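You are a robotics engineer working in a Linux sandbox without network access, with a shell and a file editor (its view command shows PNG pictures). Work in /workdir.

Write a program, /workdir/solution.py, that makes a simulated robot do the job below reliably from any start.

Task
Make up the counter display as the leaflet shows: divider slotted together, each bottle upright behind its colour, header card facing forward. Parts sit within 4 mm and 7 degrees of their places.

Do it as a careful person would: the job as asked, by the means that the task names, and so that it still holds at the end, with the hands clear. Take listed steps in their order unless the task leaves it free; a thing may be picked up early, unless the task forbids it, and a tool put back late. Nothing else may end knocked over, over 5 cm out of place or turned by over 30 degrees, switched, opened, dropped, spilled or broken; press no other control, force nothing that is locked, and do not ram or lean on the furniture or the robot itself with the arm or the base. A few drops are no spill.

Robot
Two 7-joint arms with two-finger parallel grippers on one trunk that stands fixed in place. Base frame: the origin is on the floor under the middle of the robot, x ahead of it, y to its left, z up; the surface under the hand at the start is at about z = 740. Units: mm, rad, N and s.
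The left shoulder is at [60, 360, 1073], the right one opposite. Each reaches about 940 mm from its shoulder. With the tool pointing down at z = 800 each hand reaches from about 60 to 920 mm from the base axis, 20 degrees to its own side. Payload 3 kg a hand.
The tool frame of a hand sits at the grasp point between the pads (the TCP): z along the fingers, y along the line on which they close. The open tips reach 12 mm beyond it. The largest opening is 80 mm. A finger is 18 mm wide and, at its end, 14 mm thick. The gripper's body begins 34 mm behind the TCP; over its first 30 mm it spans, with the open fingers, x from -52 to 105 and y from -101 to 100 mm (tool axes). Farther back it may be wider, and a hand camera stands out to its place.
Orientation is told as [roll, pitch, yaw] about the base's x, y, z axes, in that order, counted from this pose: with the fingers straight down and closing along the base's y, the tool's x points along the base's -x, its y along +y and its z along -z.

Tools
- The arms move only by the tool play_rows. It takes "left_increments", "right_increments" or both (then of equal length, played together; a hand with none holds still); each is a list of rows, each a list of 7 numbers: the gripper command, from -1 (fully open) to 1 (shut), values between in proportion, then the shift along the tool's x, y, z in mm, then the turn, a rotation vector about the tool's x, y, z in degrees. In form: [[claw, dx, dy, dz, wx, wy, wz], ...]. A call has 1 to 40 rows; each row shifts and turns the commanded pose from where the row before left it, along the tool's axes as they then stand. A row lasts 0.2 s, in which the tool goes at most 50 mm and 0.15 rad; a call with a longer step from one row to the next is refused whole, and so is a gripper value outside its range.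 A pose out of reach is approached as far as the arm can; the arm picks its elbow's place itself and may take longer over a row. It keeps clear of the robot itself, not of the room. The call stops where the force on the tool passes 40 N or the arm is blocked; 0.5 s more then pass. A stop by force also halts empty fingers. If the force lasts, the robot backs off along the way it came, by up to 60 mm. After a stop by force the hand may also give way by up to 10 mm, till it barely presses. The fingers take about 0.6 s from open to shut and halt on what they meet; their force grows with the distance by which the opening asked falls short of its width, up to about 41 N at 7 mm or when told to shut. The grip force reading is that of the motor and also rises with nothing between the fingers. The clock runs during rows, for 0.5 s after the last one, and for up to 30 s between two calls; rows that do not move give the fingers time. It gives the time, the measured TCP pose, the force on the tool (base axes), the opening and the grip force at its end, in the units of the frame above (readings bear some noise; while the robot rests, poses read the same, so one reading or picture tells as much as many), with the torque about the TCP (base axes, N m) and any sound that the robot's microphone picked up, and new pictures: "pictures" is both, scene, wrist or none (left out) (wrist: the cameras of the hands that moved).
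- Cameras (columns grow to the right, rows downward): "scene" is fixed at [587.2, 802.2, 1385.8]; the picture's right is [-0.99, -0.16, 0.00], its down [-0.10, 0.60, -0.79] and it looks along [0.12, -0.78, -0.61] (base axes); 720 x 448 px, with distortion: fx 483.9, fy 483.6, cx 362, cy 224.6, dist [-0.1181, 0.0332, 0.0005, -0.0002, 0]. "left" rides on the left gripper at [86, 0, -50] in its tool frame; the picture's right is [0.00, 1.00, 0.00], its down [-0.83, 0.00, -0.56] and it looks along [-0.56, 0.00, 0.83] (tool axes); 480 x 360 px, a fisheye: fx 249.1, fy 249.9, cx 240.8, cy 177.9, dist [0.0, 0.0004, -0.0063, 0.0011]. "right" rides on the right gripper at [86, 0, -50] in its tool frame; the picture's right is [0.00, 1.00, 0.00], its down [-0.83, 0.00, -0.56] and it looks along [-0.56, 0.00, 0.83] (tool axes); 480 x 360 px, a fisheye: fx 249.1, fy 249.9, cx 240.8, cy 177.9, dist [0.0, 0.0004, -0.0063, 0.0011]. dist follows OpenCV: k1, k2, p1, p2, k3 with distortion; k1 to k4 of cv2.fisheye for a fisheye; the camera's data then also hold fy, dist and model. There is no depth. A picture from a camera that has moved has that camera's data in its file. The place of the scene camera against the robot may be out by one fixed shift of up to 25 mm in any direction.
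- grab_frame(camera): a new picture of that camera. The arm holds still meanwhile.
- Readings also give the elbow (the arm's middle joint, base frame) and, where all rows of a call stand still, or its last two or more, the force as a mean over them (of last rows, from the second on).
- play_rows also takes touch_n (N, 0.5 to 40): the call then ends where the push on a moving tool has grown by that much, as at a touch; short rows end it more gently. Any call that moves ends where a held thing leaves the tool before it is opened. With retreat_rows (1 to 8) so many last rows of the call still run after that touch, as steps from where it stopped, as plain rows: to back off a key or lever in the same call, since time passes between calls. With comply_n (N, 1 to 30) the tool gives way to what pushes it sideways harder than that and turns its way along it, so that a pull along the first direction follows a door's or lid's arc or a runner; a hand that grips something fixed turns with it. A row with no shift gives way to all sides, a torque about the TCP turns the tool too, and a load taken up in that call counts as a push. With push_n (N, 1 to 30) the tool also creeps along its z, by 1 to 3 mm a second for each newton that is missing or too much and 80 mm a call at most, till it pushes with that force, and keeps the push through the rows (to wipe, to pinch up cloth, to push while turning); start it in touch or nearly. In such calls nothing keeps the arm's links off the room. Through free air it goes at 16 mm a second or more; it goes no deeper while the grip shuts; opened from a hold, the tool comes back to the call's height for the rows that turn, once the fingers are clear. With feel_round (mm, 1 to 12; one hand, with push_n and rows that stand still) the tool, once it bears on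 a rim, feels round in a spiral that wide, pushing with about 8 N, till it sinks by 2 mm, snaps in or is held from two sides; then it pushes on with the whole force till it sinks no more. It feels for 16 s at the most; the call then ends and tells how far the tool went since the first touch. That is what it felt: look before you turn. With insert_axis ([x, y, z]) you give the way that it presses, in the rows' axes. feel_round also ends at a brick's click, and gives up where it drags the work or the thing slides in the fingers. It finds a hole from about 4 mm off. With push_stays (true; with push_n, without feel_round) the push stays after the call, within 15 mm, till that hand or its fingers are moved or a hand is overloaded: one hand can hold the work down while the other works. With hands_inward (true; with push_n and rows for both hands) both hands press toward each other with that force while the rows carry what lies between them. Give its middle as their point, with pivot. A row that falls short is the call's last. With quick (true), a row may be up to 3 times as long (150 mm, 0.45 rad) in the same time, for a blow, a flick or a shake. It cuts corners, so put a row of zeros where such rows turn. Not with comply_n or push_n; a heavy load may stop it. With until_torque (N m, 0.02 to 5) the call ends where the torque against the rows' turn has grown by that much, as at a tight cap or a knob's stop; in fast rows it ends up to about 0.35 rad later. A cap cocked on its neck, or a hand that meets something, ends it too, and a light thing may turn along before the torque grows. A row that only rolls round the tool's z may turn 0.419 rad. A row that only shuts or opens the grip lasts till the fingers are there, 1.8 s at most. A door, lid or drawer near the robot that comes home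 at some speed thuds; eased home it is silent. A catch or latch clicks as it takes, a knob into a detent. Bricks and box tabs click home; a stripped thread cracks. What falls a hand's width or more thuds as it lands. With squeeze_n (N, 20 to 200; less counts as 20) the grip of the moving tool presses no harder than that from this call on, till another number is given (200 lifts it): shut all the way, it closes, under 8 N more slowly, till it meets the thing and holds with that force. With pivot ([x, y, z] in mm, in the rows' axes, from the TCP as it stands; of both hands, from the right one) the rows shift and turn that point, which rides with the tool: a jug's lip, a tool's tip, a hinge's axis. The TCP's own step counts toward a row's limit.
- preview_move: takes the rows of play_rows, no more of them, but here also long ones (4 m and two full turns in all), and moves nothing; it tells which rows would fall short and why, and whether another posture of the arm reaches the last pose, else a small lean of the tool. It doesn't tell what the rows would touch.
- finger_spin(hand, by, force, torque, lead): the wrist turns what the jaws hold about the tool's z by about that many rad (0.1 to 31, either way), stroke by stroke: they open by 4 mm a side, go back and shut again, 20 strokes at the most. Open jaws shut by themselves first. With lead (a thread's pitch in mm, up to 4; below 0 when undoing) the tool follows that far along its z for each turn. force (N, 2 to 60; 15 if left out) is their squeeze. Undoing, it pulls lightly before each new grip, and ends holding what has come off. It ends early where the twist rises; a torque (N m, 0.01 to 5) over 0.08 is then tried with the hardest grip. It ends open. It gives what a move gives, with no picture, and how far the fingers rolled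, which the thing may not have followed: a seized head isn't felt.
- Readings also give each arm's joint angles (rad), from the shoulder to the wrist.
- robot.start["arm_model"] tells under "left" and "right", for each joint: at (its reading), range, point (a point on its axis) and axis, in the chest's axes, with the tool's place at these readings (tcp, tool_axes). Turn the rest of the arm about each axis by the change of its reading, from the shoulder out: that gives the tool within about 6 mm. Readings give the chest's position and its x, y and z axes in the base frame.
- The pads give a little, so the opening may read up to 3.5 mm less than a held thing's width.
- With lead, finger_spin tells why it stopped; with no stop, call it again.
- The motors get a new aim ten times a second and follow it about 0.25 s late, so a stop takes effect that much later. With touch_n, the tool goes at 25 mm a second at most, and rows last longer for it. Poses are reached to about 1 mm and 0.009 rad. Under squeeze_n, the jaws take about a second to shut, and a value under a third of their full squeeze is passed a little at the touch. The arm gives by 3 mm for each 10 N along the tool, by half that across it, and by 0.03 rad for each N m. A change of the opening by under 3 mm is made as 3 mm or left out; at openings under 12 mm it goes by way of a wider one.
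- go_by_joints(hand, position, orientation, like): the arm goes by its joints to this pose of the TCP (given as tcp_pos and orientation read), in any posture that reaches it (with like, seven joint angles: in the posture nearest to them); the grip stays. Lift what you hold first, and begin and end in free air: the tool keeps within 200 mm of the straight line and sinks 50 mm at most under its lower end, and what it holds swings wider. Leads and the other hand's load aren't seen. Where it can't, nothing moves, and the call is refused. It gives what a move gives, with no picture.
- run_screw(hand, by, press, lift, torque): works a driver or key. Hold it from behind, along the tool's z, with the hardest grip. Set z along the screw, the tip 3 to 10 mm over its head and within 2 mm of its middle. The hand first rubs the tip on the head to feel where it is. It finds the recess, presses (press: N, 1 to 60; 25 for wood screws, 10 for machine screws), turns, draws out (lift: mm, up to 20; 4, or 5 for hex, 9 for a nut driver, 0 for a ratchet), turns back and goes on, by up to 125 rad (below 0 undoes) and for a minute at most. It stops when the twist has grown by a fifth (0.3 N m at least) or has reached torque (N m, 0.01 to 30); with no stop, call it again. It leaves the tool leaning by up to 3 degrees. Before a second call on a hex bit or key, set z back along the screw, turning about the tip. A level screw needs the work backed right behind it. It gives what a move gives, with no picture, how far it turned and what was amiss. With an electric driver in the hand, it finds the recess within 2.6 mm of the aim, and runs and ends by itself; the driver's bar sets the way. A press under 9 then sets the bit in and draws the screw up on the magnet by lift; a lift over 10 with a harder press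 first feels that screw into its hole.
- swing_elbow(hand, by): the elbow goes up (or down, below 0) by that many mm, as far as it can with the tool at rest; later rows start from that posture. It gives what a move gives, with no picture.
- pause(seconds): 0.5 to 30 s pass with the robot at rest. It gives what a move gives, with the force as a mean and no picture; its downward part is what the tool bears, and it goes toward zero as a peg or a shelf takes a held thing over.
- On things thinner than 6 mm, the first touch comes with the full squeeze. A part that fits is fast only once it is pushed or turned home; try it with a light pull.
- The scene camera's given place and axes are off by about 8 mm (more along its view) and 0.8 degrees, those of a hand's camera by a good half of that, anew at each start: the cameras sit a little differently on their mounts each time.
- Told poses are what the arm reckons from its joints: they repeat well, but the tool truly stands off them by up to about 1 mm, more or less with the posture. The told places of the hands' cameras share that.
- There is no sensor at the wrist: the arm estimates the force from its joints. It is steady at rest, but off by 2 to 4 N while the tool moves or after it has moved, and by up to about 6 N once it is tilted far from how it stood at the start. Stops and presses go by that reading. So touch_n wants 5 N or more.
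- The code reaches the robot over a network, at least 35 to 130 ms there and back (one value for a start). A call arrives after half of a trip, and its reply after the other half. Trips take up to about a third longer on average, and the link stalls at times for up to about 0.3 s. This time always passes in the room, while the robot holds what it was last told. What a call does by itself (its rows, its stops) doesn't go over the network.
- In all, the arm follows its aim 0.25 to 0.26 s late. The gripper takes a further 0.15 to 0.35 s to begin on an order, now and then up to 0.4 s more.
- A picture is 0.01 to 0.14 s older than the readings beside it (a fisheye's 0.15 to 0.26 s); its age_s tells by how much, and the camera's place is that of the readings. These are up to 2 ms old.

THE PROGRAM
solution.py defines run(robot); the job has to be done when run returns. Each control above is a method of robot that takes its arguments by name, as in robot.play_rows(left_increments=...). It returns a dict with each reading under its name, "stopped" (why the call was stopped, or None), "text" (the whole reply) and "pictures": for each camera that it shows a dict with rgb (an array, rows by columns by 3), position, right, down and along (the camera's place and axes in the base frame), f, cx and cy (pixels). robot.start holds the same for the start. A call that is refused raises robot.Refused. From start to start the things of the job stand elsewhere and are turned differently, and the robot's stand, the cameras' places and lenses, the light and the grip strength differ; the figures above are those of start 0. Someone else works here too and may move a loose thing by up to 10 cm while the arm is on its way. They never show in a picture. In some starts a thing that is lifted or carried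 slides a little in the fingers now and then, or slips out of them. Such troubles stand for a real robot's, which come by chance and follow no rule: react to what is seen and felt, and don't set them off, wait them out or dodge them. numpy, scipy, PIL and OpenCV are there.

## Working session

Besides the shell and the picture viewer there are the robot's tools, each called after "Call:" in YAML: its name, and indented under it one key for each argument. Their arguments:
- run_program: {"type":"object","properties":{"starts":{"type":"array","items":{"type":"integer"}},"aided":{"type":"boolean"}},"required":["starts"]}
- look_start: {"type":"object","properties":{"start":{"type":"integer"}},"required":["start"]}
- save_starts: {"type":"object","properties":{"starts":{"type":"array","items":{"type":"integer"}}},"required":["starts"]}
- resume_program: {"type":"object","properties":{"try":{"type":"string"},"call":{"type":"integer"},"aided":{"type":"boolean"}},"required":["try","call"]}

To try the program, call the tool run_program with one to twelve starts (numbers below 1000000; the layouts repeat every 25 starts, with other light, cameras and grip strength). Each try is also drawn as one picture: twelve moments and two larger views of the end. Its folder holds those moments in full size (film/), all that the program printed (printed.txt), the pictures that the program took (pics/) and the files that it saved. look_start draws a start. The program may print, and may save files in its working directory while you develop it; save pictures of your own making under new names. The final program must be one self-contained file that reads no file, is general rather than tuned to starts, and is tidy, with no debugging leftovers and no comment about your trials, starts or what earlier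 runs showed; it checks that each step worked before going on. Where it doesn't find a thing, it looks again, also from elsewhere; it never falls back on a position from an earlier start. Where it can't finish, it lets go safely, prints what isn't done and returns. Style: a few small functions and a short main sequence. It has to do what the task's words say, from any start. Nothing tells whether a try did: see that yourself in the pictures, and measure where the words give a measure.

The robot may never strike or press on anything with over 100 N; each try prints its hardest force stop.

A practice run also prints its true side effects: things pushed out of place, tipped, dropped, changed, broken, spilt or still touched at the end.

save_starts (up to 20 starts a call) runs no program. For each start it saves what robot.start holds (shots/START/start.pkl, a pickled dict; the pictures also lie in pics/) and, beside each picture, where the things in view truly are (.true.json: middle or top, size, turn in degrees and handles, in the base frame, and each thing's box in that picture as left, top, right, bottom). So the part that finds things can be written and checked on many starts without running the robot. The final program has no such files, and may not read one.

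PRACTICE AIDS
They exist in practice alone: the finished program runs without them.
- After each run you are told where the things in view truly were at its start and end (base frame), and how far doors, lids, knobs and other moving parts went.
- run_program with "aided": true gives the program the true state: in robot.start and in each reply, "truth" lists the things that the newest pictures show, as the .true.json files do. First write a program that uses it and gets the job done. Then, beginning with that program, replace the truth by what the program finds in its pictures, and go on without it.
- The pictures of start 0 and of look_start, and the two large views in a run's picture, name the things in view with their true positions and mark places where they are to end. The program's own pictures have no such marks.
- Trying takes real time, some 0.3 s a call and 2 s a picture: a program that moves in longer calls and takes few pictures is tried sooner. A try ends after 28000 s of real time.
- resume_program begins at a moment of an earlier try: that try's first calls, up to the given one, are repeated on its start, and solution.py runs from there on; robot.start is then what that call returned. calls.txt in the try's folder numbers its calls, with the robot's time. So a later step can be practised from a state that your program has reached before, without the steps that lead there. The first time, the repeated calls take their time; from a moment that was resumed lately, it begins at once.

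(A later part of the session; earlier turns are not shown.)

```bash
cd /workdir && cat src/p1_geom.py src/p2*.py
```

```text
"""Makes up the counter display: divider, bottles behind their colours, header card.

Lengths are in mm and angles in degrees. Poses are 4 x 4 matrices. A hand's frame sits at its TCP
with z up along the wrist, y along the closing line and the camera on its -x side. A thing's frame
sits at the middle of its underside, with x along its length and its front toward -y.
"""
import contextlib
import itertools

import cv2
import numpy as np
from scipy.ndimage import uniform_filter1d
from scipy.optimize import least_squares
from scipy.spatial import KDTree
from scipy.spatial.transform import Rotation

TABLE = 740.0
X, Y, Z, ROLL, PITCH, YAW = range(6)
ON_TABLE = (X, Y, YAW)


# ---------------------------------------------------------------- geometry

def pose(x=0.0, y=0.0, z=0.0, roll=0.0, pitch=0.0, yaw=0.0):
    matrix = np.eye(4)
    matrix[:3, :3] = Rotation.from_euler('xyz', [roll, pitch, yaw], degrees=True).as_matrix()
    matrix[:3, 3] = x, y, z
    return matrix


def numbers(matrix):
    """The arguments of pose() that give this matrix."""
    return np.r_[matrix[:3, 3], Rotation.from_matrix(matrix[:3, :3]).as_euler('xyz', degrees=True)]


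def inverse(matrix):
    return np.linalg.inv(matrix)


def apply(matrix, points):
    return np.asarray(points, float) @ matrix[:3, :3].T + matrix[:3, 3]


def wrap(angle):
    return (angle + 180) % 360 - 180


def heading(matrix):
    """How far a pose, or each of several, is turned about the vertical, apart from its lean."""
    return np.degrees(np.arctan2(matrix[..., 1, 0] - matrix[..., 0, 1], matrix[..., 0, 0] + matrix[..., 1, 1]))


def is_upright(matrix):
    return matrix[2, 2] > 0.998


def apart(first, second):
    return np.linalg.norm((first - second)[:3, 3])


def at_height(matrix, height):
    return pose(z=height - matrix[2, 3]) @ matrix


def grid(*axes):
    return np.stack(np.meshgrid(*axes, indexing='ij'), -1).reshape(-1, len(axes)).astype(float)


def ring(radius, height, count=12):
    angles = np.arange(count) * 2 * np.pi / count
    return np.c_[radius * np.cos(angles), radius * np.sin(angles), np.full(count, height)]


class Blocks:
    """A rigid shape made of blocks, each given as (x0, x1, y0, y1, z0, z1)."""

    def __init__(self, *blocks):
        limits = np.array(blocks, float).reshape(-1, 3, 2)
        self.low, self.high = limits.min(2), limits.max(2)
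        self.points, self.tangents = self._edges()
        self.half_length = self.high[:, 0].max()

    def _edges(self, spacing=2.5):
        points, tangents = [], []
        for low, high, axis in ((*block, axis) for block in zip(self.low, self.high) for axis in range(3)):
            count = max(int((high[axis] - low[axis]) / spacing), 3)
            along = low[axis] + (np.arange(count) + 0.5) * (high[axis] - low[axis]) / count
            across = [k for k in range(3) if k != axis]
            nudges = np.insert(grid([-0.1, 0.1], [-0.1, 0.1]), axis, 0, 1)
            for corner in grid(*zip(low[across], high[across])):
                line = np.insert(np.tile(corner, (count, 1)), axis, along, 1)
                is_crease = sum(self.depth(line + nudge) > 0 for nudge in nudges) % 2 == 1
                points.append(line[is_crease])
                tangents.append(np.tile(np.eye(3)[axis], (is_crease.sum(), 1)))
        return np.concatenate(points), np.concatenate(tangents)

    def depth(self, points):
        """How far each point lies inside the shape (below 0: outside)."""
        return np.minimum(points[..., None, :] - self.low, self.high - points[..., None, :]).min(-1).max(-1)

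    def hides(self, eye, points, margin=-0.1):
        rays = (points - eye)[:, None, :] + 1e-9
        first, second = (self.low - margin - eye) / rays, (self.high + margin - eye) / rays
        enter, leave = np.minimum(first, second).max(2), np.maximum(first, second).min(2)
        return ((enter < leave) & (enter < 1) & (leave > 0)).any(1)

    def outline(self, eye):
        seen = ~self.hides(eye, self.points)
        return self.points[seen], self.tangents[seen]


class Lathe:
    """A round shape given by its profile of (radius, height) and the circles that show on it."""

    def __init__(self, profile, circles):
        self.profile = np.array(profile, float)
        self.circles = circles
        self.points = np.concatenate([ring(radius, height, 8) for radius, height in self.profile])

    def hides(self, eye, points, margin=-0.3):
        heights = np.arange(0.5, self.profile[-1, 1], 1.5)
        radii = np.interp(heights, self.profile[:, 1], self.profile[:, 0]) + margin
        rays = points - eye
        share = (heights - eye[2]) / (rays[:, 2:] + 1e-9)
        off_axis = np.hypot(eye[0] + share * rays[:, :1], eye[1] + share * rays[:, 1:2])
        return ((off_axis < radii) & (share > 0) & (share < 1)).any(1)

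    def outline(self, eye):
        points, tangents = [], []
        bearing, distance = np.arctan2(eye[1], eye[0]), np.hypot(eye[0], eye[1])
        for (r0, z0), (r1, z1) in zip(self.profile, self.profile[1:]):
            share = np.arange(1, z1 - z0 - 0.5, 1.5)[:, None] / max(z1 - z0, 1)
            cosine = (r0 + (r1 - r0) / max(z1 - z0, 1) * (eye[2] - z0)) / distance
            for side in (-1, 1) if abs(cosine) < 1 else ():
                angle = bearing + side * np.arccos(cosine)
                foot, top = (np.array([r * np.cos(angle), r * np.sin(angle), z]) for r, z in ((r0, z0), (r1, z1)))
                points.append(foot + share * (top - foot))
                tangents.append(np.tile((top - foot) / np.linalg.norm(top - foot), (len(share), 1)))
        for index, (radius, height) in enumerate(self.profile[:-1]):
            circle = ring(radius, height, int(4 * radius))
            outward, above = circle[:, :2] @ eye[:2] / radius - radius, eye[2] - height
            (r0, z0), (r1, z1) = self.profile[index - 1] if index else (0, 0), self.profile[index + 1]
            is_rim = ((height - z0) * outward > (radius - r0) * above) != ((z1 - height) * outward > (r1 - radius) * above)
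            points.append(circle[is_rim & (height > 70)])
            tangents.append(np.cross([0, 0, 1 / radius], points[-1]))
        for radius, height in self.circles:
            points.append(ring(radius, height, int(4 * radius)))
            tangents.append(np.cross([0, 0, 1 / radius], points[-1]))
        points, tangents = np.concatenate(points), np.concatenate(tangents)
        seen = ~self.hides(eye, points)
        return points[seen], tangents[seen]


# ---------------------------------------------------------------- the things and the hand

BOX = Blocks((-92.5, 92.5, -50.5, 50.5, 0, 4), (-92.5, 92.5, -50.5, -47.5, 0, 50), (-92.5, 92.5, 40.5, 43.5, 0, 50),
             (-92.5, -89.5, -50.5, 50.5, 0, 50), (89.5, 92.5, -50.5, 50.5, 0, 50), (-89.5, 89.5, 47.5, 50.5, 0, 62))
FLOOR, RIM, MIDLINE, PITCH_OF_CELLS, POCKET = 4.0, 50.0, -3.5, 45.3, 45.5
COLUMNS = PITCH_OF_CELLS * np.array([-1.5, -0.5, 0.5, 1.5])
ROWS = MIDLINE + 22.75, MIDLINE - 22.75

SLOTS = -110, -55, 0, 55, 110
STAND = Blocks((-30, 30, -130, 130, 0, 8),
               *((-30, 30, y + side * 1.8, y + side * 9.5, 8, 24) for y in SLOTS for side in (-1, 1)))
SHORT = Blocks((-43, 43, -1.5, 1.5, 29, 58), (-43, -2, -1.5, 1.5, 0, 58), (2, 43, -1.5, 1.5, 0, 58))
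LONG = Blocks((-88.5, 88.5, -1.5, 1.5, 0, 29),
              *((x0, x1, -1.5, 1.5, 0, 58) for x0, x1 in ((-88.5, -47.3), (-43.3, -2), (2, 43.3), (47.3, 88.5))))
HEADER = Blocks((-88.5, 88.5, -1.5, 1.5, 0, 170))
BOTTLE = Lathe([(18, 0), (20, 3), (20, 71), (18.5, 77), (14.4, 81.5), (14.4, 97), (5.8, 97.1), (2.3, 114)],
               [(19.5, 2.5), (20.2, 20.7), (20.2, 56.7), (14.4, 97), (5.8, 97.2), (2.3, 114)])
COLOURS = 'pink', 'white', 'orange', 'blue'
BOTTLE_COLOURS = *COLOURS, 'purple'

# Where each part stands in the stand, where it belongs in the box, and where the hand holds it.
# Cards are held deep between the fingers, so that they aren't lost if they slide.
CARDS = {'short strip 1': SHORT, 'short strip 2': SHORT, 'short strip 3': SHORT, 'long strip': LONG, 'header': HEADER}
PLACES = {'long strip': pose(0, MIDLINE, FLOOR), 'header': pose(0, POCKET, FLOOR),
          'short strip 1': pose(0, MIDLINE, FLOOR, yaw=90),
          'short strip 2': pose(-PITCH_OF_CELLS, MIDLINE, FLOOR, yaw=90),
          'short strip 3': pose(PITCH_OF_CELLS, MIDLINE, FLOOR, yaw=90)}
GRIPS = {SHORT: pose(21, 0, 32), LONG: pose(56, 0, 32), HEADER: pose(-40, 0, 143), BOTTLE: pose(0, 0, 93.5)}

# A bottle on its side and a strip laid flat, in a frame on the table under their middle.
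LYING, FLAT = pose(-57, 0, 20, pitch=90), pose(0, 29, 1.5, roll=90)

# The header stands too close behind the long strip for the hand. Slid aside, it rests with one corner on the table.
HEADER_ASIDE = pose(-30, SLOTS[4], 8, pitch=-3.3) @ pose(-50)

# The room that a hand needs on its way down, and the room that the box needs while it is slid.
HAND_ROOM = Blocks((-32, 32, -112, 112, 31, 400), (-44, 44, -112, 112, 42, 400), (0, 63, -34, 34, 42, 400),
                   (-116, 0, -31, 31, 30, 400), (-19, 19, -48, 48, -14, 400))
BOX_ROOM = Blocks((-104, 104, -62, 62, -200, 400))

# The room that a load needs on its way, also after it has slid or tipped a little between the fingers.
LOAD_ROOMS = {SHORT: Blocks((-70, 70, -18, 18, -34, 70)), LONG: Blocks((-115, 115, -18, 18, -48, 70)),
              HEADER: Blocks((-130, 130, -18, 18, -48, 180)), BOTTLE: Blocks((-44, 44, -34, 34, -20, 120))}


def hand_in_view(gap):
    """What a hand's own camera sees of it at this opening: the palm and the fingers."""
    half = gap / 2
    fingers = [(-width, width, side * half, side * (half + thick), low, high) for side in (-1, 1)
               for width, thick, low, high in ((10, 16, -12, 8), (11, 22, 8, 16), (12, 30, 16, 34))]
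    return Blocks((-20, 20, -101, 101, 34, 105), *fingers)


def border(half_length, half_width, height):
    return np.r_[grid(np.arange(-half_length, half_length + 1, 8), [-half_width, half_width], [height]),
                 grid([-half_length, half_length], np.arange(-half_width, half_width + 1, 8), [height])]


# Colour patterns: (colour, weight, points at one height). The box's yellow counts as orange. A point is 'clear'
# if any view shows the table through it.
BOX_PATTERN = [*(('orange', 0.5, grid(np.arange(-84, 85, 8), np.arange(-42, 43, 7), [z])) for z in (5, 45)),
               *(('orange', -0.5, border(104, 62, z)) for z in (5, 45))]
STAND_PATTERN = [('brown', 0.25, grid(np.arange(-24, 25, 8), np.arange(-124, 101, 8), [5])),
                 ('clear', 0.25, border(46, 146, 0)), ('brown', -0.15, border(42, 142, 5)),
                 ('brown', 0.1, grid(np.arange(-36, 37, 8), SLOTS[:3], [55])),
                 ('brown', 0.08, grid(np.arange(-80, 81, 8), SLOTS[3:4], [55])),
                 ('orange', 0.15, grid(np.arange(-80, 81, 8), SLOTS[4:], [75])),
                 ('white', 0.08, grid(np.arange(-80, 81, 8), SLOTS[4:], [160]))]


def standing_pattern(colour):
    return [(colour, 0.5, ring(13, 66)), (colour, 0.4, ring(9, 88)), ('white', 0.1, ring(2, 104)),
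            ('table', -0.5, ring(10, 6)), ('clear', -0.3, ring(7, 76)), (colour, -0.3, ring(30, 66, 24)),
            ('clear', 0.2, ring(32, 0, 24)), ('clear', 0.4, ring(30, 66, 24))]


def lying_pattern(colour):
    def stripe(start, end):
        return grid(np.arange(start, end, 5), [-7, 0, 7], [26])
    return [(colour, 0.25, stripe(-52, -41)), ('white', 0.2, stripe(-22, -6)), (colour, 0.5, stripe(6, 37)),
            ('table', -0.6, stripe(-52, 37)), (colour, -0.3, border(68, 32, 20)), ('clear', 0.55, border(68, 32, 20))]


def flat_pattern(strip):
    return [('brown', 0.5, grid(np.arange(6 - strip.half_length, strip.half_length - 5, 6), np.arange(-24, 25, 6), [3])),
            ('clear', 0.3, border(strip.half_length + 10, 39, 0)), ('brown', -0.3, border(strip.half_length + 10, 39, 0))]
```

```bash
cd /workdir && cat src/p3*.py src/p4*.py
```

```text
# ---------------------------------------------------------------- seeing

HUES = {'table': (-0.095, 0.02), 'white': (0.0, 0.015), 'brown': (0.075, 0.115), 'orange': (0.09, 0.215),
        'pink': (0.13, 0.02), 'purple': (0.10, -0.11), 'blue': (-0.13, -0.18)}


def hue_of(rgb):
    red, green, blue = np.moveaxis(rgb, -1, 0)
    return np.stack([red - green, (red + green) / 2 - blue], -1) / (red + green + blue + 20)[..., None]


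class View:
    """A picture of a hand's fisheye camera, with the camera's corrected pose."""

    def __init__(self, picture, mount, blockers):
        self.lens = picture
        self.told = np.eye(4)
        self.told[:3] = np.transpose([picture[key] for key in ('right', 'down', 'along', 'position')])
        self.camera = self.told @ mount
        self.blockers = blockers
        self.rgb = picture['rgb'].astype(np.float32)
        self.smooth = cv2.GaussianBlur(self.rgb, (0, 0), 0.6)
        hues = hue_of(self.smooth)
        self.warmth = np.tanh((hues @ np.float32([1.5, 1]) - 0.04) / 0.2)
        nearest = np.linalg.norm(hues[:, :, None] - np.float32(list(HUES.values())), axis=3).argmin(2)
        self.masks = {name: np.float32(nearest == index) for index, name in enumerate(HUES)}
        self.masks['white'] *= self.smooth.mean(2) > 0.75 * np.median(self.smooth)
        self.unexplained = np.ones_like(self.warmth)

    def project(self, points, camera=None):
        x, y, z = apply(inverse(self.camera if camera is None else camera), points).T
        radius = np.hypot(x, y) + 1e-9
        angle = np.arctan2(radius, z)
        scale = angle * np.polyval([*self.lens['dist'][::-1], 1], np.minimum(angle, 1.3) ** 2) / radius
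        return np.c_[self.lens['cx'] + self.lens['f'] * x * scale, self.lens['cy'] + self.lens['fy'] * y * scale]

    def sees(self, points, blockers=()):
        pixels = self.project(points)
        rows, columns = self.rgb.shape[:2]
        seen = ((pixels > 4) & (pixels < (columns - 5, rows - 5))).all(1)
        seen &= np.linalg.norm(pixels - (columns / 2, rows / 2), axis=1) < 0.53 * columns
        for shape, place in (*self.blockers, *blockers):
            local = inverse(place)
            seen[seen] = ~shape.hides(apply(local, self.camera[:3, 3]), apply(local, points[seen]), 0.7)
        return seen

    def share(self, colour, points):
        """How many of these points, of those in the picture, show this colour (0 to 1)."""
        points = points[self.sees(points)]
        return float(sample(self.masks[colour], self.project(points)[None]).mean()) if len(points) else 0.0

    def erase(self, shape, place):
        """Leaves a thing that has been found out of later searches, so that it isn't taken for another."""
        hull = cv2.convexHull(np.int32(self.project(apply(place, shape.points)).clip(-999, 999)))
        cv2.fillConvexPoly(self.unexplained, hull, 0)
        cv2.polylines(self.unexplained, [hull], True, 0, 5)

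    def outline(self, shape, place, blockers=()):
        """The points of the shape's edges that this view shows and their directions, in the shape's frame."""
        points, tangents = shape.outline(apply(inverse(place), self.camera[:3, 3]))
        seen = self.sees(apply(place, points), blockers)
        return points[seen], tangents[seen]


def sample(image, pixels):
    pixels = pixels.astype(np.float32)
    return cv2.remap(image, pixels[..., 0], pixels[..., 1], cv2.INTER_LINEAR, borderMode=cv2.BORDER_REPLICATE)


def silhouette(view, shape, place, points, tangents):
    """Those edge points that have the shape on one side only, directed so that it is always the same side."""
    eye = apply(inverse(place), view.camera[:3, 3])
    side = np.cross(tangents, points - eye)
    side *= 0.5 / (np.linalg.norm(side, axis=1, keepdims=True) + 1e-9)
    left, right = (shape.hides(eye, eye + 9 * (points + sign * side - eye)) for sign in (1, -1))
    return points[left != right], (tangents * np.where(left, -1, 1)[:, None])[left != right]


def edge_profiles(view, shape, place, free, blockers, width, by_colour):
    """Edge strength across each visible edge point, how far each free number moves it across, and its direction.

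    With by_colour, only the border between a yellow or brown shape and its background counts.
    """
    points, tangents = view.outline(shape, place, blockers)
    if by_colour:
        points, tangents = silhouette(view, shape, place, points, tangents)
    if len(points) < 12:
        return None
    pixels = view.project(apply(place, points))
    along = view.project(apply(place, points + tangents)) - pixels
    normals = along[:, ::-1] * (1, -1) / (np.linalg.norm(along, axis=1, keepdims=True) + 1e-9)
    nudges = [view.project(apply(shifted(place, [axis], 0.1), points)) for axis in free]
    slopes = np.transpose([((nudged - pixels) * normals).sum(1) / 0.1 for nudged in nudges])
    across = pixels[:, None] + np.arange(-width - 0.5, width + 0.6, 0.25)[:, None] * normals[:, None]
    if by_colour:
        warmth = sample(view.warmth, across)
        contrast = np.maximum(warmth[:, :-4] - warmth[:, 4:], 0)
    else:
        colours = sample(view.smooth, across)
        change = uniform_filter1d(colours[:, 4:] - colours[:, :-4], 3, axis=0)
        contrast = np.linalg.norm(change, axis=2) / (np.linalg.norm(colours[:, 2:-2], axis=2) + 40)
    return contrast / (contrast + 0.1), slopes, tangents


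def shifted(place, axes, amounts):
    change = np.zeros(6)
    change[list(axes)] = amounts
    return place @ pose(*change)


def search_edges(view, shape, place, spans, blockers=(), by_colour=False):
    """The pose within the spans (a dict by axis) at which the shape's edges lie best on those of the picture."""
    width = 30
    found = edge_profiles(view, shape, place, spans, blockers, width, by_colour)
    if found is None:
        return place
    strength, slopes, _ = (each[::1 + len(found[0]) // 250] for each in found)
    strength = strength - uniform_filter1d(strength, 29, axis=1)
    limits = np.array(list(spans.values()), float)
    steps = np.maximum(1 / (np.percentile(np.abs(slopes), 80, axis=0) + 1e-6), limits / 14)
    trials = grid(*(np.arange(-count, count + 1) for count in limits // steps)) * steps
    columns = np.clip(np.rint((trials @ slopes.T + width) * 4).astype(int), 0, 8 * width)
    return shifted(place, spans, trials[strength[np.arange(len(slopes)), columns].sum(1).argmax()])


def fit(view, shape, place, free, blockers=(), by_colour=False):
    """Fits the free numbers of the pose to the picture. Gives the pose and the share of edges that match."""
    for tolerance in (8, 6, 4, 2, 1) if by_colour else (1.2, 0.9, 0.7, 0.5, 0.5):
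        width = int(2 + 2 * tolerance)
        found = edge_profiles(view, shape, place, free, blockers, width, by_colour)
        if found is None:
            return place, 0.0
        strength, slopes, _ = found
        offsets = np.arange(1 - 4 * width, 4 * width) / 4
        before, here, after = strength[:, :-2], strength[:, 1:-1], strength[:, 2:]
        appeal = here * (here >= before) * (here > after) * np.exp(-0.5 * (offsets / (2 * tolerance)) ** 2)
        best = np.arange(len(here)), appeal.argmax(1)
        error = offsets[best[1]] + ((after - before) / (8 * (2 * here - before - after) + 1e-9))[best].clip(-0.2, 0.2)
        weighted = slopes.T * appeal[best] / (1 + (error / tolerance) ** 2)
        place = shifted(place, free, np.linalg.solve(weighted @ slopes + 0.02 * np.eye(len(free)), weighted @ error))
    return place, float(np.mean((np.abs(error) < 0.9) & (appeal[best] > 0.15)))


def best(results):
    """Of several (pose, quality) pairs, the one of the highest quality."""
    return max(results, key=lambda result: result[1])


def agreement(view, shape, place, blockers):
    """How well the picture bears out a yellow or brown thing at this pose, along its worse direction (0 to 1)."""
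    shares = []
    for by_colour in (False, True):
        found = edge_profiles(view, shape, place, [X], blockers, 4, by_colour)
        if found is None:
            return 0.0
        strength, _, tangents = found
        near, far = strength[:, 11:22].max(1), strength.max(1) * 0.8 if by_colour else strength[:, [10, 22]].mean(1)
        matched = near > np.maximum(far, 0.2)
        shares.append(min((matched[along].sum() + 2) / (along.sum() + 4) for along in np.abs(tangents.T[:2]) > 0.9))
    return float(np.mean(shares))


def calibrate(sightings, box):
    """The camera's mounting error and the box's pose that best explain the sightings, and the mean misfit in pixels.

    A sighting is a view, points of the box and the pixels at which that view shows them.
    """
    def misfit(guess):
        mount, place = pose(*guess[:6]), pose(*guess[6:8], TABLE, yaw=guess[8])
        errors = [view.project(apply(place, points), view.told @ mount) - pixels for view, points, pixels in sightings]
        return np.r_[np.concatenate(errors).ravel(), guess[:3] * 0.4, guess[3:6] * 4]

    result = least_squares(misfit, np.r_[np.zeros(6), numbers(box)[[X, Y, YAW]]], loss='cauchy', f_scale=0.5)
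    return pose(*result.x[:6]), pose(*result.x[6:8], TABLE, yaw=result.x[8]), float(np.abs(result.fun).mean())


class Plan:
    """The colours that the views show over a patch of the table, as maps by colour and height."""

    def __init__(self, views, low, high, step):
        self.views, self.step = views, step
        self.xs, self.ys = (np.arange(a, b, step) for a, b in zip(low, high))
        self.pixels, self.voices, self.maps = {}, {}, {}

    def layer(self, colour, height):
        if height not in self.pixels:
            points = grid(self.xs, self.ys, [TABLE + height])
            self.pixels[height] = [view.project(points).reshape(len(self.xs), -1, 2) for view in self.views]
            self.voices[height] = np.array([sample(view.unexplained, pixels) * view.sees(points).reshape(len(self.xs), -1)
                                            for view, pixels in zip(self.views, self.pixels[height])])
        if (colour, height) not in self.maps:
            voices = self.voices[height]
            votes = voices * [sample(view.masks['table' if colour == 'clear' else colour], pixels)
                              for view, pixels in zip(self.views, self.pixels[height])]
            self.maps[colour, height] = (np.maximum(votes.max(0), 0.7 - voices.sum(0)) if colour == 'clear' else
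                                         votes.sum(0) / np.maximum(voices.sum(0), min(len(self.views), 1.5)))
        return self.maps[colour, height]

    def scores(self, pattern, yaw):
        """How well the pattern, a list of (colour, weight, points at one height), fits at each place."""
        total = 0
        for colour, weight, points in pattern:
            cells = np.rint(apply(pose(yaw=yaw), points)[:, :2] / self.step).astype(int)
            half = np.abs(cells).max()
            kernel = np.zeros((2 * half + 1, 2 * half + 1), np.float32)
            np.add.at(kernel, tuple((cells + half).T), weight / len(cells))
            total += cv2.filter2D(self.layer(colour, points[0, 2]), -1, kernel, borderType=cv2.BORDER_CONSTANT)
        margin = int(30 / self.step)
        return np.pad(total[margin:-margin, margin:-margin], margin)

    def best(self, pattern, yaws):
        """The pose on the table at which the pattern fits best, and its score."""
        scores = np.array([self.scores(pattern, yaw) for yaw in yaws])
        turn, row, column = np.unravel_index(scores.argmax(), scores.shape)
        return pose(self.xs[row], self.ys[column], TABLE, yaw=yaws[turn]), float(scores.max())

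    def bottles(self, yaws):
        """The bottles on the patch as (colour, pose), those that stand before those that lie at these yaws."""
        kinds = [(colour, standing_pattern(colour), 0, pose()) for colour in BOTTLE_COLOURS]
        kinds += [(colour, lying_pattern(colour), yaw, LYING) for colour in BOTTLE_COLOURS for yaw in yaws]
        scores, found = np.array([self.scores(pattern, yaw) for _, pattern, yaw, _ in kinds]), []
        standing = scores[:len(BOTTLE_COLOURS)]
        standing[standing > 1.08] += 0.15
        while scores.max() > 1.08:
            kind, row, column = np.unravel_index(scores.argmax(), scores.shape)
            colour, _, yaw, posture = kinds[kind]
            place = pose(self.xs[row], self.ys[column], TABLE, yaw=yaw) @ posture
            log('  seen', colour, place[:2, 3], yaw if posture is LYING else '', float(scores.max()))  #D
            found.append((colour, place))
            for x, y, _ in apply(place, grid([0], [0], [15, 57, 90])):
                scores[:, np.hypot(self.xs[:, None] - x, self.ys - y) < 38] = 0
        return found

    def fixtures(self):
        """Points on the large things that hide the table in every view, such as the leaflet, which leans back."""
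        hidden = cv2.medianBlur(np.uint8(self.layer('clear', 0) < 0.5), 7)
        hidden = cv2.morphologyEx(hidden, cv2.MORPH_OPEN, np.ones((55 // self.step, 115 // self.step), np.uint8))
        depth = (hidden * np.cumsum(hidden, 0) * self.step).ravel()
        return np.c_[grid(self.xs, self.ys), TABLE + 10 + 1.6 * depth][(depth > 0) & (depth < 160)][::3]

# ---------------------------------------------------------------- moving

class Unfinished(Exception):
    """A step that could not be done."""


class Setback(Exception):
    """Something that calls for another attempt at a step."""


class Arm:
    """One arm with its gripper, its camera and what it holds."""

    def __init__(self, robot, side):
        self.robot, self.side, self.other = robot, side, None
        self.outward = 1 if side == 'left' else -1
        self.shoulder = np.array([60, 360 * self.outward, 1073])
        self.aside = pose(400, 500 * self.outward, 1060)
        self.mount = np.eye(4)
        self.claw = -1.0
        self.load = self.in_hand = None
        self.glances = itertools.cycle((0, 30, -30))
        self.read(robot.start)
        self.aim = self.pose

    def read(self, reply):
        self.pose = pose(*reply[self.side + '_tcp_pos'], *np.degrees(reply[self.side + '_orientation']))
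        self.gap = reply[self.side + '_finger_gap']

    def bearing(self, hands):
        return np.degrees(np.arctan2(hands[..., 1, 3] - self.shoulder[1], hands[..., 0, 3] - self.shoulder[0]))

    def twist(self, hands):
        """How far the wrist is turned from the middle of its range at these hand poses."""
        return wrap(heading(hands) - self.bearing(hands) + 45 * self.outward)

    def wrist(self, hands):
        """Where the forearm ends at these hand poses: behind the hand and off its axis, toward the shoulder."""
        axis = hands[..., :3, 2]
        to_shoulder = self.shoulder - hands[..., :3, 3]
        radial = to_shoulder - (to_shoulder * axis).sum(-1, keepdims=True) * axis
        return hands[..., :3, 3] + 207 * axis + 88 * radial / np.linalg.norm(radial, axis=-1, keepdims=True)

    def strain(self, hands, margin=0):
        """How far these hand poses lie beyond the arm's comfortable reach and twist (0 where they don't)."""
        stretch = np.linalg.norm(self.wrist(hands) - self.shoulder, axis=-1)
        return np.maximum(stretch + margin - 700, 0) + np.maximum(np.abs(self.twist(hands)) - 155, 0)

    def within_reach(self, hand):
        """The nearest pose to this one that the arm takes comfortably."""
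        hand = hand.copy()
        for _ in range(150):
            twist = self.twist(hand)
            hand[:3, :3] = pose(yaw=np.clip(twist, -154, 154) - twist)[:3, :3] @ hand[:3, :3]
            if self.strain(hand) == 0:
                break
            hand[:2, 3] += (self.shoulder[:2] - hand[:2, 3]) * 0.004
        return hand

    def way(self, start, end, step):
        """Poses from start to end, with the wrist turning the way round that its range allows."""
        def parts(hand):
            lean = Rotation.from_matrix((hand @ pose(yaw=-heading(hand)))[:3, :3]).as_rotvec(degrees=True)
            return np.r_[hand[:3, 3], lean[:2], self.twist(hand) + self.bearing(hand) - 45 * self.outward]

        def whole(x, y, z, about_x, about_y, yaw):
            lean = Rotation.from_rotvec([about_x, about_y, 0], degrees=True).as_matrix()
            hand = pose(x, y, z, yaw=yaw)
            hand[:3, :3] = lean @ hand[:3, :3]
            return hand

        first, last = parts(start), parts(end)
        count = max(np.linalg.norm((last - first)[:3]) / step, np.abs(last - first)[3:].sum() / min(8, step / 2), 1)
        return [whole(*each) for each in np.linspace(first, last, int(np.ceil(count)) + 1)[1:]]

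    def is_at(self, hand):
        return np.abs(numbers(inverse(hand) @ self.pose) * (1, 1, 1, 3, 3, 3)).max() < 3.5

    def move(self, *targets, step=40, **options):
        """Moves through the targets in straight lines. Tells whether it got there without a stop."""
        path = [self.aim]
        for target in targets:
            path += self.way(path[-1], target, step)
        for first in range(0, len(path) - 1, 40):
            piece, rows = path[first:first + 41], []
            for before, after in zip(piece, piece[1:]):
                change = inverse(before) @ after
                turn = Rotation.from_matrix(change[:3, :3]).as_rotvec(degrees=True)
                rows.append([self.claw, *(np.r_[change[:3, 3], turn] * (-1, 1, -1, -1, 1, -1)).tolist()])
            reply = self.robot.play_rows(**{self.side + '_increments': rows}, **options)
            self.read(reply)
            error = numbers(inverse(piece[-1]) @ self.pose)
            astray = bool(reply['stopped']) or not self.is_at(piece[-1])
            self.aim = self.pose if astray else piece[-1] @ pose(*0.25 * error)
            log(' ', self.side[0], numbers(piece[-1]), 'e', error, 'g', self.gap, 'F', reply[self.side + '_ft_force'], reply['stopped'] or ('ASTRAY' if astray else ''))  #D
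            if self.load and self.claw == 1 and self.gap < 1.5:
                self.load = None
                raise Setback(f'something slipped out of the {self.side} hand')
            if astray:
                return False
        return True

    def go(self, *targets, step=40):
        """A move through free air, which has to arrive."""
        if not self.move(*targets, step=step):
            nearest = np.argmin([apart(target, self.pose) for target in targets])
            if not self.move(*targets[nearest:], step=step):
                raise Unfinished(f'the {self.side} arm is held up')

    def open(self, gap, **options):
        if self.claw != 1 - gap / 40:
            self.claw = 1 - gap / 40
            self.move(self.aim, **options)

    def rise(self, height, step=40):
        if self.aim[2, 3] < height - 2:
            self.go(self.within_reach(at_height(self.aim, height)), step=step)

    def get_ready(self, gap):
        """Opens the empty hand so far, once it is above everything on the table."""
        self.rise(990)
        self.open(gap)

    def is_near(self, target):
        """Whether the target lies just about straight above or below the hand."""
        offset = np.abs(target - self.aim)
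        return offset[:2, 3].max() < 8 and offset[:3, :3].max() < 0.1

    def swing(self, hand):
        """Goes by the joints to a pose high over the table, so that the elbow comes back to its place on top."""
        posture = -self.outward * self.bearing(hand), 20, 0, 105, 0, 70, self.outward * self.twist(hand) - 45
        with contextlib.suppress(self.robot.Refused):
            self.read(self.robot.go_by_joints(hand=self.side, position=hand[:3, 3].tolist(),
                                              orientation=np.radians(numbers(hand)[3:]).tolist(),
                                              like=np.radians(posture).tolist()))
            self.aim = self.pose
        log(' ', self.side[0], 'swing', numbers(hand), 'e', numbers(inverse(hand) @ self.pose), '' if self.is_at(hand) else 'MISSED')  #D
        if not self.is_at(hand):
            self.go(hand)

    def travel(self, target):
        """Goes up, over everything on the table, and down to the target, with the other arm out of the way."""
        if target is not self.aside:
            self.other.park()
        height, step = 1035 if self.load is HEADER else 990, 30 if self.load else 40
        above = self.within_reach(at_height(target, max(height, target[2, 3])))
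        if not self.is_near(target):
            self.rise(height, step)
            if self.load:
                self.go(above, step=step)
            else:
                self.swing(above)
        if not self.is_at(target):
            self.go(target, step=step)

    def park(self):
        if apart(self.pose, self.aside) > 10:
            self.travel(self.aside)

    def look(self):
        self.robot.pause(seconds=0.5)
        picture = self.robot.grab_frame(camera=self.side)['pictures'][self.side]
        return View(picture, self.mount, [(hand_in_view(self.gap), self.pose)])

    def carried(self):
        return [(self.load, self.pose @ self.in_hand)] if self.load else []

    def holding(self, place):
        """The hand pose at which the load has this pose."""
        return place @ inverse(self.in_hand)
```

```bash
cd /workdir && cat src/p5*.py
```

```text
# ---------------------------------------------------------------- what is where

class Holder:
    """The box or the stand: its pose, and the poses in its frame of the parts that are in it."""

    def __init__(self, name, shape, pattern):
        self.name, self.shape, self.pattern = name, shape, pattern
        self.place = self.home = self.settled = None
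        self.parts, self.shifted = {}, False

    def contents(self, but=None):
        return [(CARDS.get(name, BOTTLE), self.place @ local) for name, local in self.parts.items() if name != but]

    def things(self, but=None):
        return [(self.shape, self.place)] * (self is not but) + self.contents(but)


class Bottle:
    def __init__(self, colour, place):
        self.colour, self.place = colour, place

    def middle(self):
        return self.place @ pose(z=57)


class Scene:
    """What is known of the table."""

    def __init__(self):
        self.box, self.stand = Holder('box', BOX, BOX_PATTERN), Holder('stand', STAND, STAND_PATTERN)
        self.stand.parts = {name: pose(0, y, 8) for name, y in zip(CARDS, SLOTS)}
        self.bottles, self.misses, self.handled, self.homes = [], [], set(), {}
        self.labels, self.spots, self.fixtures = None, None, np.empty((0, 3))

    def missing(self, colour):
        """How many bottles of this colour are neither in the box nor known to be on the table."""
        placed = [self.labels[cell[1]] for cell in self.box.parts if cell not in CARDS]
        return len(ROWS) - (placed + [bottle.colour for bottle in self.bottles]).count(colour)

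    def loose(self, but=None):
        return [(BOTTLE, bottle.place) for bottle in self.bottles if bottle is not but]

    def things(self, but=None):
        """Everything as (shape, pose) pairs, but for one holder, part or bottle."""
        return self.box.things(but) + self.stand.things(but) + self.loose(but)

    def obstacles(self, but=None):
        return np.r_[cloud(self.things(but)), self.fixtures]


def cloud(things):
    """Points that stand for these (shape, pose) pairs as obstacles."""
    return np.concatenate([np.empty((0, 3)), *(apply(place, shape.points[::1 if shape is BOTTLE else 5])
                                               for shape, place in things)])


def crowding(room, places, obstacles):
    """How deep the obstacle points reach into the room at each of these poses."""
    centres = places[..., :2, 3].reshape(-1, 2)
    near = obstacles[((obstacles[:, :2] > centres.min(0) - 190) & (obstacles[:, :2] < centres.max(0) + 190)).all(1)]
    local = (near - places[..., None, :3, 3]) @ places[..., :3, :3]
    return room.depth(local).max(-1, initial=0)


def trouble(arm, hands, obstacles, lift=0, margin=0):
    """0 for hand poses that the arm reaches, also that much higher, without touching anything."""
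    hands = np.asarray(hands)
    low_enough = obstacles[obstacles[:, 2] > hands[..., 2, 3].min() - 45]
    wrist_room = np.linalg.norm(low_enough - arm.wrist(hands)[..., None, :], axis=-1).min(-1, initial=70)
    return (np.maximum(arm.strain(hands, margin), arm.strain(pose(z=lift) @ hands, margin))
            + crowding(HAND_ROOM, hands, low_enough) + 70 - wrist_room)


def facing(arm, place):
    """This place, turned along the arm's bearing."""
    return pose(*place[:3, 3], yaw=arm.bearing(place))


def low_way(arm, scene, target):
    """Hand poses that take the load to above the target, rising no sooner and no higher than the things in its way ask."""
    obstacles, room, height = scene.obstacles(), LOAD_ROOMS[arm.load], arm.aim[2, 3]
    level, way = np.array([arm.aim, *arm.way(arm.aim, at_height(target, height), 25)]), []
    for index in range(1, len(level)):
        for needed in np.arange(height, 1090, 8):
            ahead = np.array([at_height(hand, needed) for hand in level[index - 1:index + 2]])
            loads = ahead @ arm.in_hand
            if (min(apply(load, room.points)[:, 2].min() for load in loads) > TABLE - 6
                    and crowding(HAND_ROOM, ahead, obstacles).max() == crowding(room, loads, obstacles).max() == 0):
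                break
        if index == len(level) - 1:
            needed = max(needed, target[2, 3])
        if needed > height + 1:
            way += [at_height(level[index - 1], each) for each in (height, needed)[index == 1:]]
            height = needed
    return [arm.within_reach(hand) for hand in (*way, at_height(level[-1], height))]


def side_view(arm, scene):
    """The hand over the nearest open table, and a pose from which the other hand's camera faces the card in it."""
    helper, shape = arm.other, arm.load
    room = np.minimum(KDTree(scene.obstacles()[:, :2]).query(scene.spots)[0], scene.spots[:, 0] - scene.spots[0, 0] + 80)
    lack = shape.half_length + 75 - room
    costs = np.linalg.norm(scene.spots - (arm.aim @ arm.in_hand)[:2, 3], axis=1) + 3 * np.maximum(lack, 0)
    for spot in scene.spots[costs.argsort()]:
        sight = facing(helper, pose(*spot, TABLE))
        hand, eye = sight @ pose(yaw=-100) @ GRIPS[shape], sight @ pose(-250, 0, 260, pitch=-30)
        if arm.strain(hand) == helper.strain(eye) == 0:
            return hand, eye
    raise Unfinished('there is no open spot that both arms reach')


def card_places(name):
    """The poses in the box that will do for this card."""
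    return [PLACES[name]] if name == 'header' else [PLACES[name], PLACES[name] @ pose(yaw=180)]


def cell_places(row, column):
    """The poses of a bottle in a cell that put the fingers between its neighbours, the camera in front first."""
    return [pose(COLUMNS[column], ROWS[row], FLOOR, yaw=yaw) for yaw in (45, 135, -45, -135)]


def entries(shape, places):
    """For each of these poses in the box, the hand poses that put a thing there: at the end, and tipped on the way in."""
    tipped = pose(z=30, pitch=4 * np.sign(GRIPS[shape][0, 3]))
    return np.array([[place @ GRIPS[shape], place @ tipped @ GRIPS[shape]] for place in places])


def jobs_at_box(scene, left, right):
    """For each arm, the hand poses in the box's frame that it still needs, as groups of equally good choices."""
    cards = [entries(CARDS[name], (card_places(name) * 2)[:2]) for name in CARDS if name not in scene.box.parts]
    cells = [entries(BOTTLE, cell_places(row, column)[:2])[:, :1] for row in (0, 1) for column in (0, 3)]
    return (left, np.array(cards)), (right, np.array(cells))


def between(start, end, count=7):
    first, last = numbers(start), numbers(end)
    last[YAW] = first[YAW] + wrap(last[YAW] - first[YAW])
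    return np.array([pose(*each) for each in np.linspace(first, last, count)])


WALL_GRIPS = [pose(x, y, z, yaw=yaw + turn) for turn in (0, 180) for x, y, z, yaw in (
    *((x, -49, 47, 0) for x in COLUMNS[[1, 2, 0, 3]]), *((x, y, 47, 90) for x in (-91, 91) for y in ROWS),
    *((x, 49, 63, 0) for x in COLUMNS))]


def box_drag(arms, start, end, obstacles):
    """An arm and a grip on a wall by which the box can be slid from start to end, or None."""
    way = between(start, end)
    squeezed = crowding(BOX_ROOM, way, obstacles)
    if squeezed.max() > squeezed[0] + 1:
        return None
    for grip, arm in itertools.product(WALL_GRIPS, arms):
        hands = way @ grip
        if np.ptp(arm.twist(hands)) < 180 and arm.strain(hands).max() == 0 and trouble(arm, hands, obstacles, 130).max() == 0:
            return arm, grip
    return None


def plan_box(scene, left, right, obstacles):
    """The least move of the box after which both arms have reach and room to fill it.

    Gives the trouble that remains, the box's pose, and the arm and grip that slide it there (none: it stays).
    """
    needs, free = jobs_at_box(scene, left, right), [arm for arm in (left, right) if not arm.load]
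    start = scene.box.place
    x, y, _, _, _, yaw = numbers(start)
    front = cloud([(BOX, scene.box.home), (STAND, scene.stand.home), *scene.loose()])[:, 0].min() - 40

    def remaining(box):
        return (sum(trouble(arm, box @ hands, obstacles, 120, 6).max(2).min(1).max() for arm, hands in needs)
                + max(front - apply(box, BOX.points[::20])[:, 0].min(), 0))

    best, least = (start, ()), remaining(start) - 4
    moves = grid(np.arange(-260, 21, 10), np.arange(-200, 201, 10), np.arange(-90, 91, 15))
    efforts = (np.hypot(*moves.T[:2]) + 0.8 * np.abs(moves[:, 2])) / 40
    for effort, (dx, dy, turn) in zip(np.sort(efforts), moves[efforts.argsort()]):
        if effort >= least:
            break
        if max(np.hypot(x + dx - arm.shoulder[0], y + dy - arm.shoulder[1]) for arm in (left, right)) > 800:
            continue
        box = pose(x + dx, y + dy, TABLE, yaw=yaw + turn)
        if effort + sum(arm.strain(box @ hands, 6).max(2).min(1).max() for arm, hands in needs) < least:
            cost = effort + remaining(box)
            if cost < least and (drag := box_drag(free, start, box, obstacles)):
                best, least = (box, drag), cost
    log('plan', numbers(best[0] @ inverse(pose(x, y, TABLE)))[5] - yaw, (best[0] - start)[:2, 3], remaining(best[0]))  #D
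    return remaining(best[0]), *best


def plan_stand(stand, left):
    """Where the stand has to be, drawn along its length, for the left arm to reach all that is in it."""
    grips = np.array([place @ GRIPS[HEADER] for place in (pose(0, SLOTS[4], 8), HEADER_ASIDE)])
    for pull in (0, *range(20, 220, 10)):
        place = stand.place @ pose(y=-pull)
        if left.strain(pose(z=120) @ place @ grips).max() <= (0 if pull else 5):
            break
    return place


def cap_grip(lean):
    """The hand on a bottle's cap, leaning so far from its axis, with the fingertips clear of the bottle's shoulder."""
    angle = np.radians(abs(lean))
    return pose(z=81.5 + 12 * np.cos(angle) + 9 * np.sin(angle), pitch=lean)


def bottle_grip(arm, place, obstacles):
    """The best hand pose for a bottle at this pose, and its drawback: 0 for the best kind of grip without trouble.

    A standing bottle is best taken from above; for a far one the hand leans toward the robot. A lying one is best
    taken aslant from its tip, since it can then be stood up at once, and else from above.
    """
    if is_upright(place):
        options = [(lean / 100, facing(arm, place) @ pose(yaw=turn) @ cap_grip(lean)) for lean in range(0, 45, 5)
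                   for turn in ((180, 165, 195, 150, 210) if lean else (0, 30, -30, 60, -60, 90, -90))]
    else:
        aslant = pose(z=1.5) @ place @ cap_grip(-45)
        options = [(2 * (abs(arm.twist(aslant)) > 110), aslant),
                   *((1, place @ pose(z=z, pitch=-90) @ pose(yaw=turn)) for z in (50, 25, 90) for turn in (0, 180))]
    drawbacks, hands = map(np.array, zip(*options))
    drawbacks = drawbacks + trouble(arm, hands, obstacles, 50)
    return hands[drawbacks.argmin()], drawbacks.min()


def resting_places(arm, spot):
    """The poses on a spot that the load can be given: upright if the hold allows, else a bottle's tip toward the robot."""
    spot = facing(arm, pose(*spot, TABLE))
    if arm.in_hand[2, 2] > 0.5:
        return [spot @ pose(yaw=turn) for turn in (heading(arm.aim) - arm.bearing(arm.aim), 0, 180)]
    return [spot @ pose(yaw=turn) @ (LYING if arm.load is BOTTLE else FLAT) for turn in (180, 135, 225)]


def free_place(arm, scene, near, keep_from):
    """Where to put the load down, so that the hand has room now and a bottle is easily taken again later."""
    obstacles = scene.obstacles()
    footprints = KDTree(obstacles[:, :2])
    for spot in sorted(scene.spots, key=lambda spot: np.linalg.norm(spot - near[:2, 3])):
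        if any(np.linalg.norm(spot - other[:2, 3]) < 220 for other in keep_from):
            continue
        for place in resting_places(arm, spot):
            if (footprints.query(apply(place, arm.load.points)[:, :2])[0].min() > 25
                    and trouble(arm, arm.holding(place), obstacles, 50) == 0
                    and (arm.load is not BOTTLE or bottle_grip(arm, place, obstacles)[1] == 0)):
                return place
    raise Unfinished('there is no free spot on the table')
```

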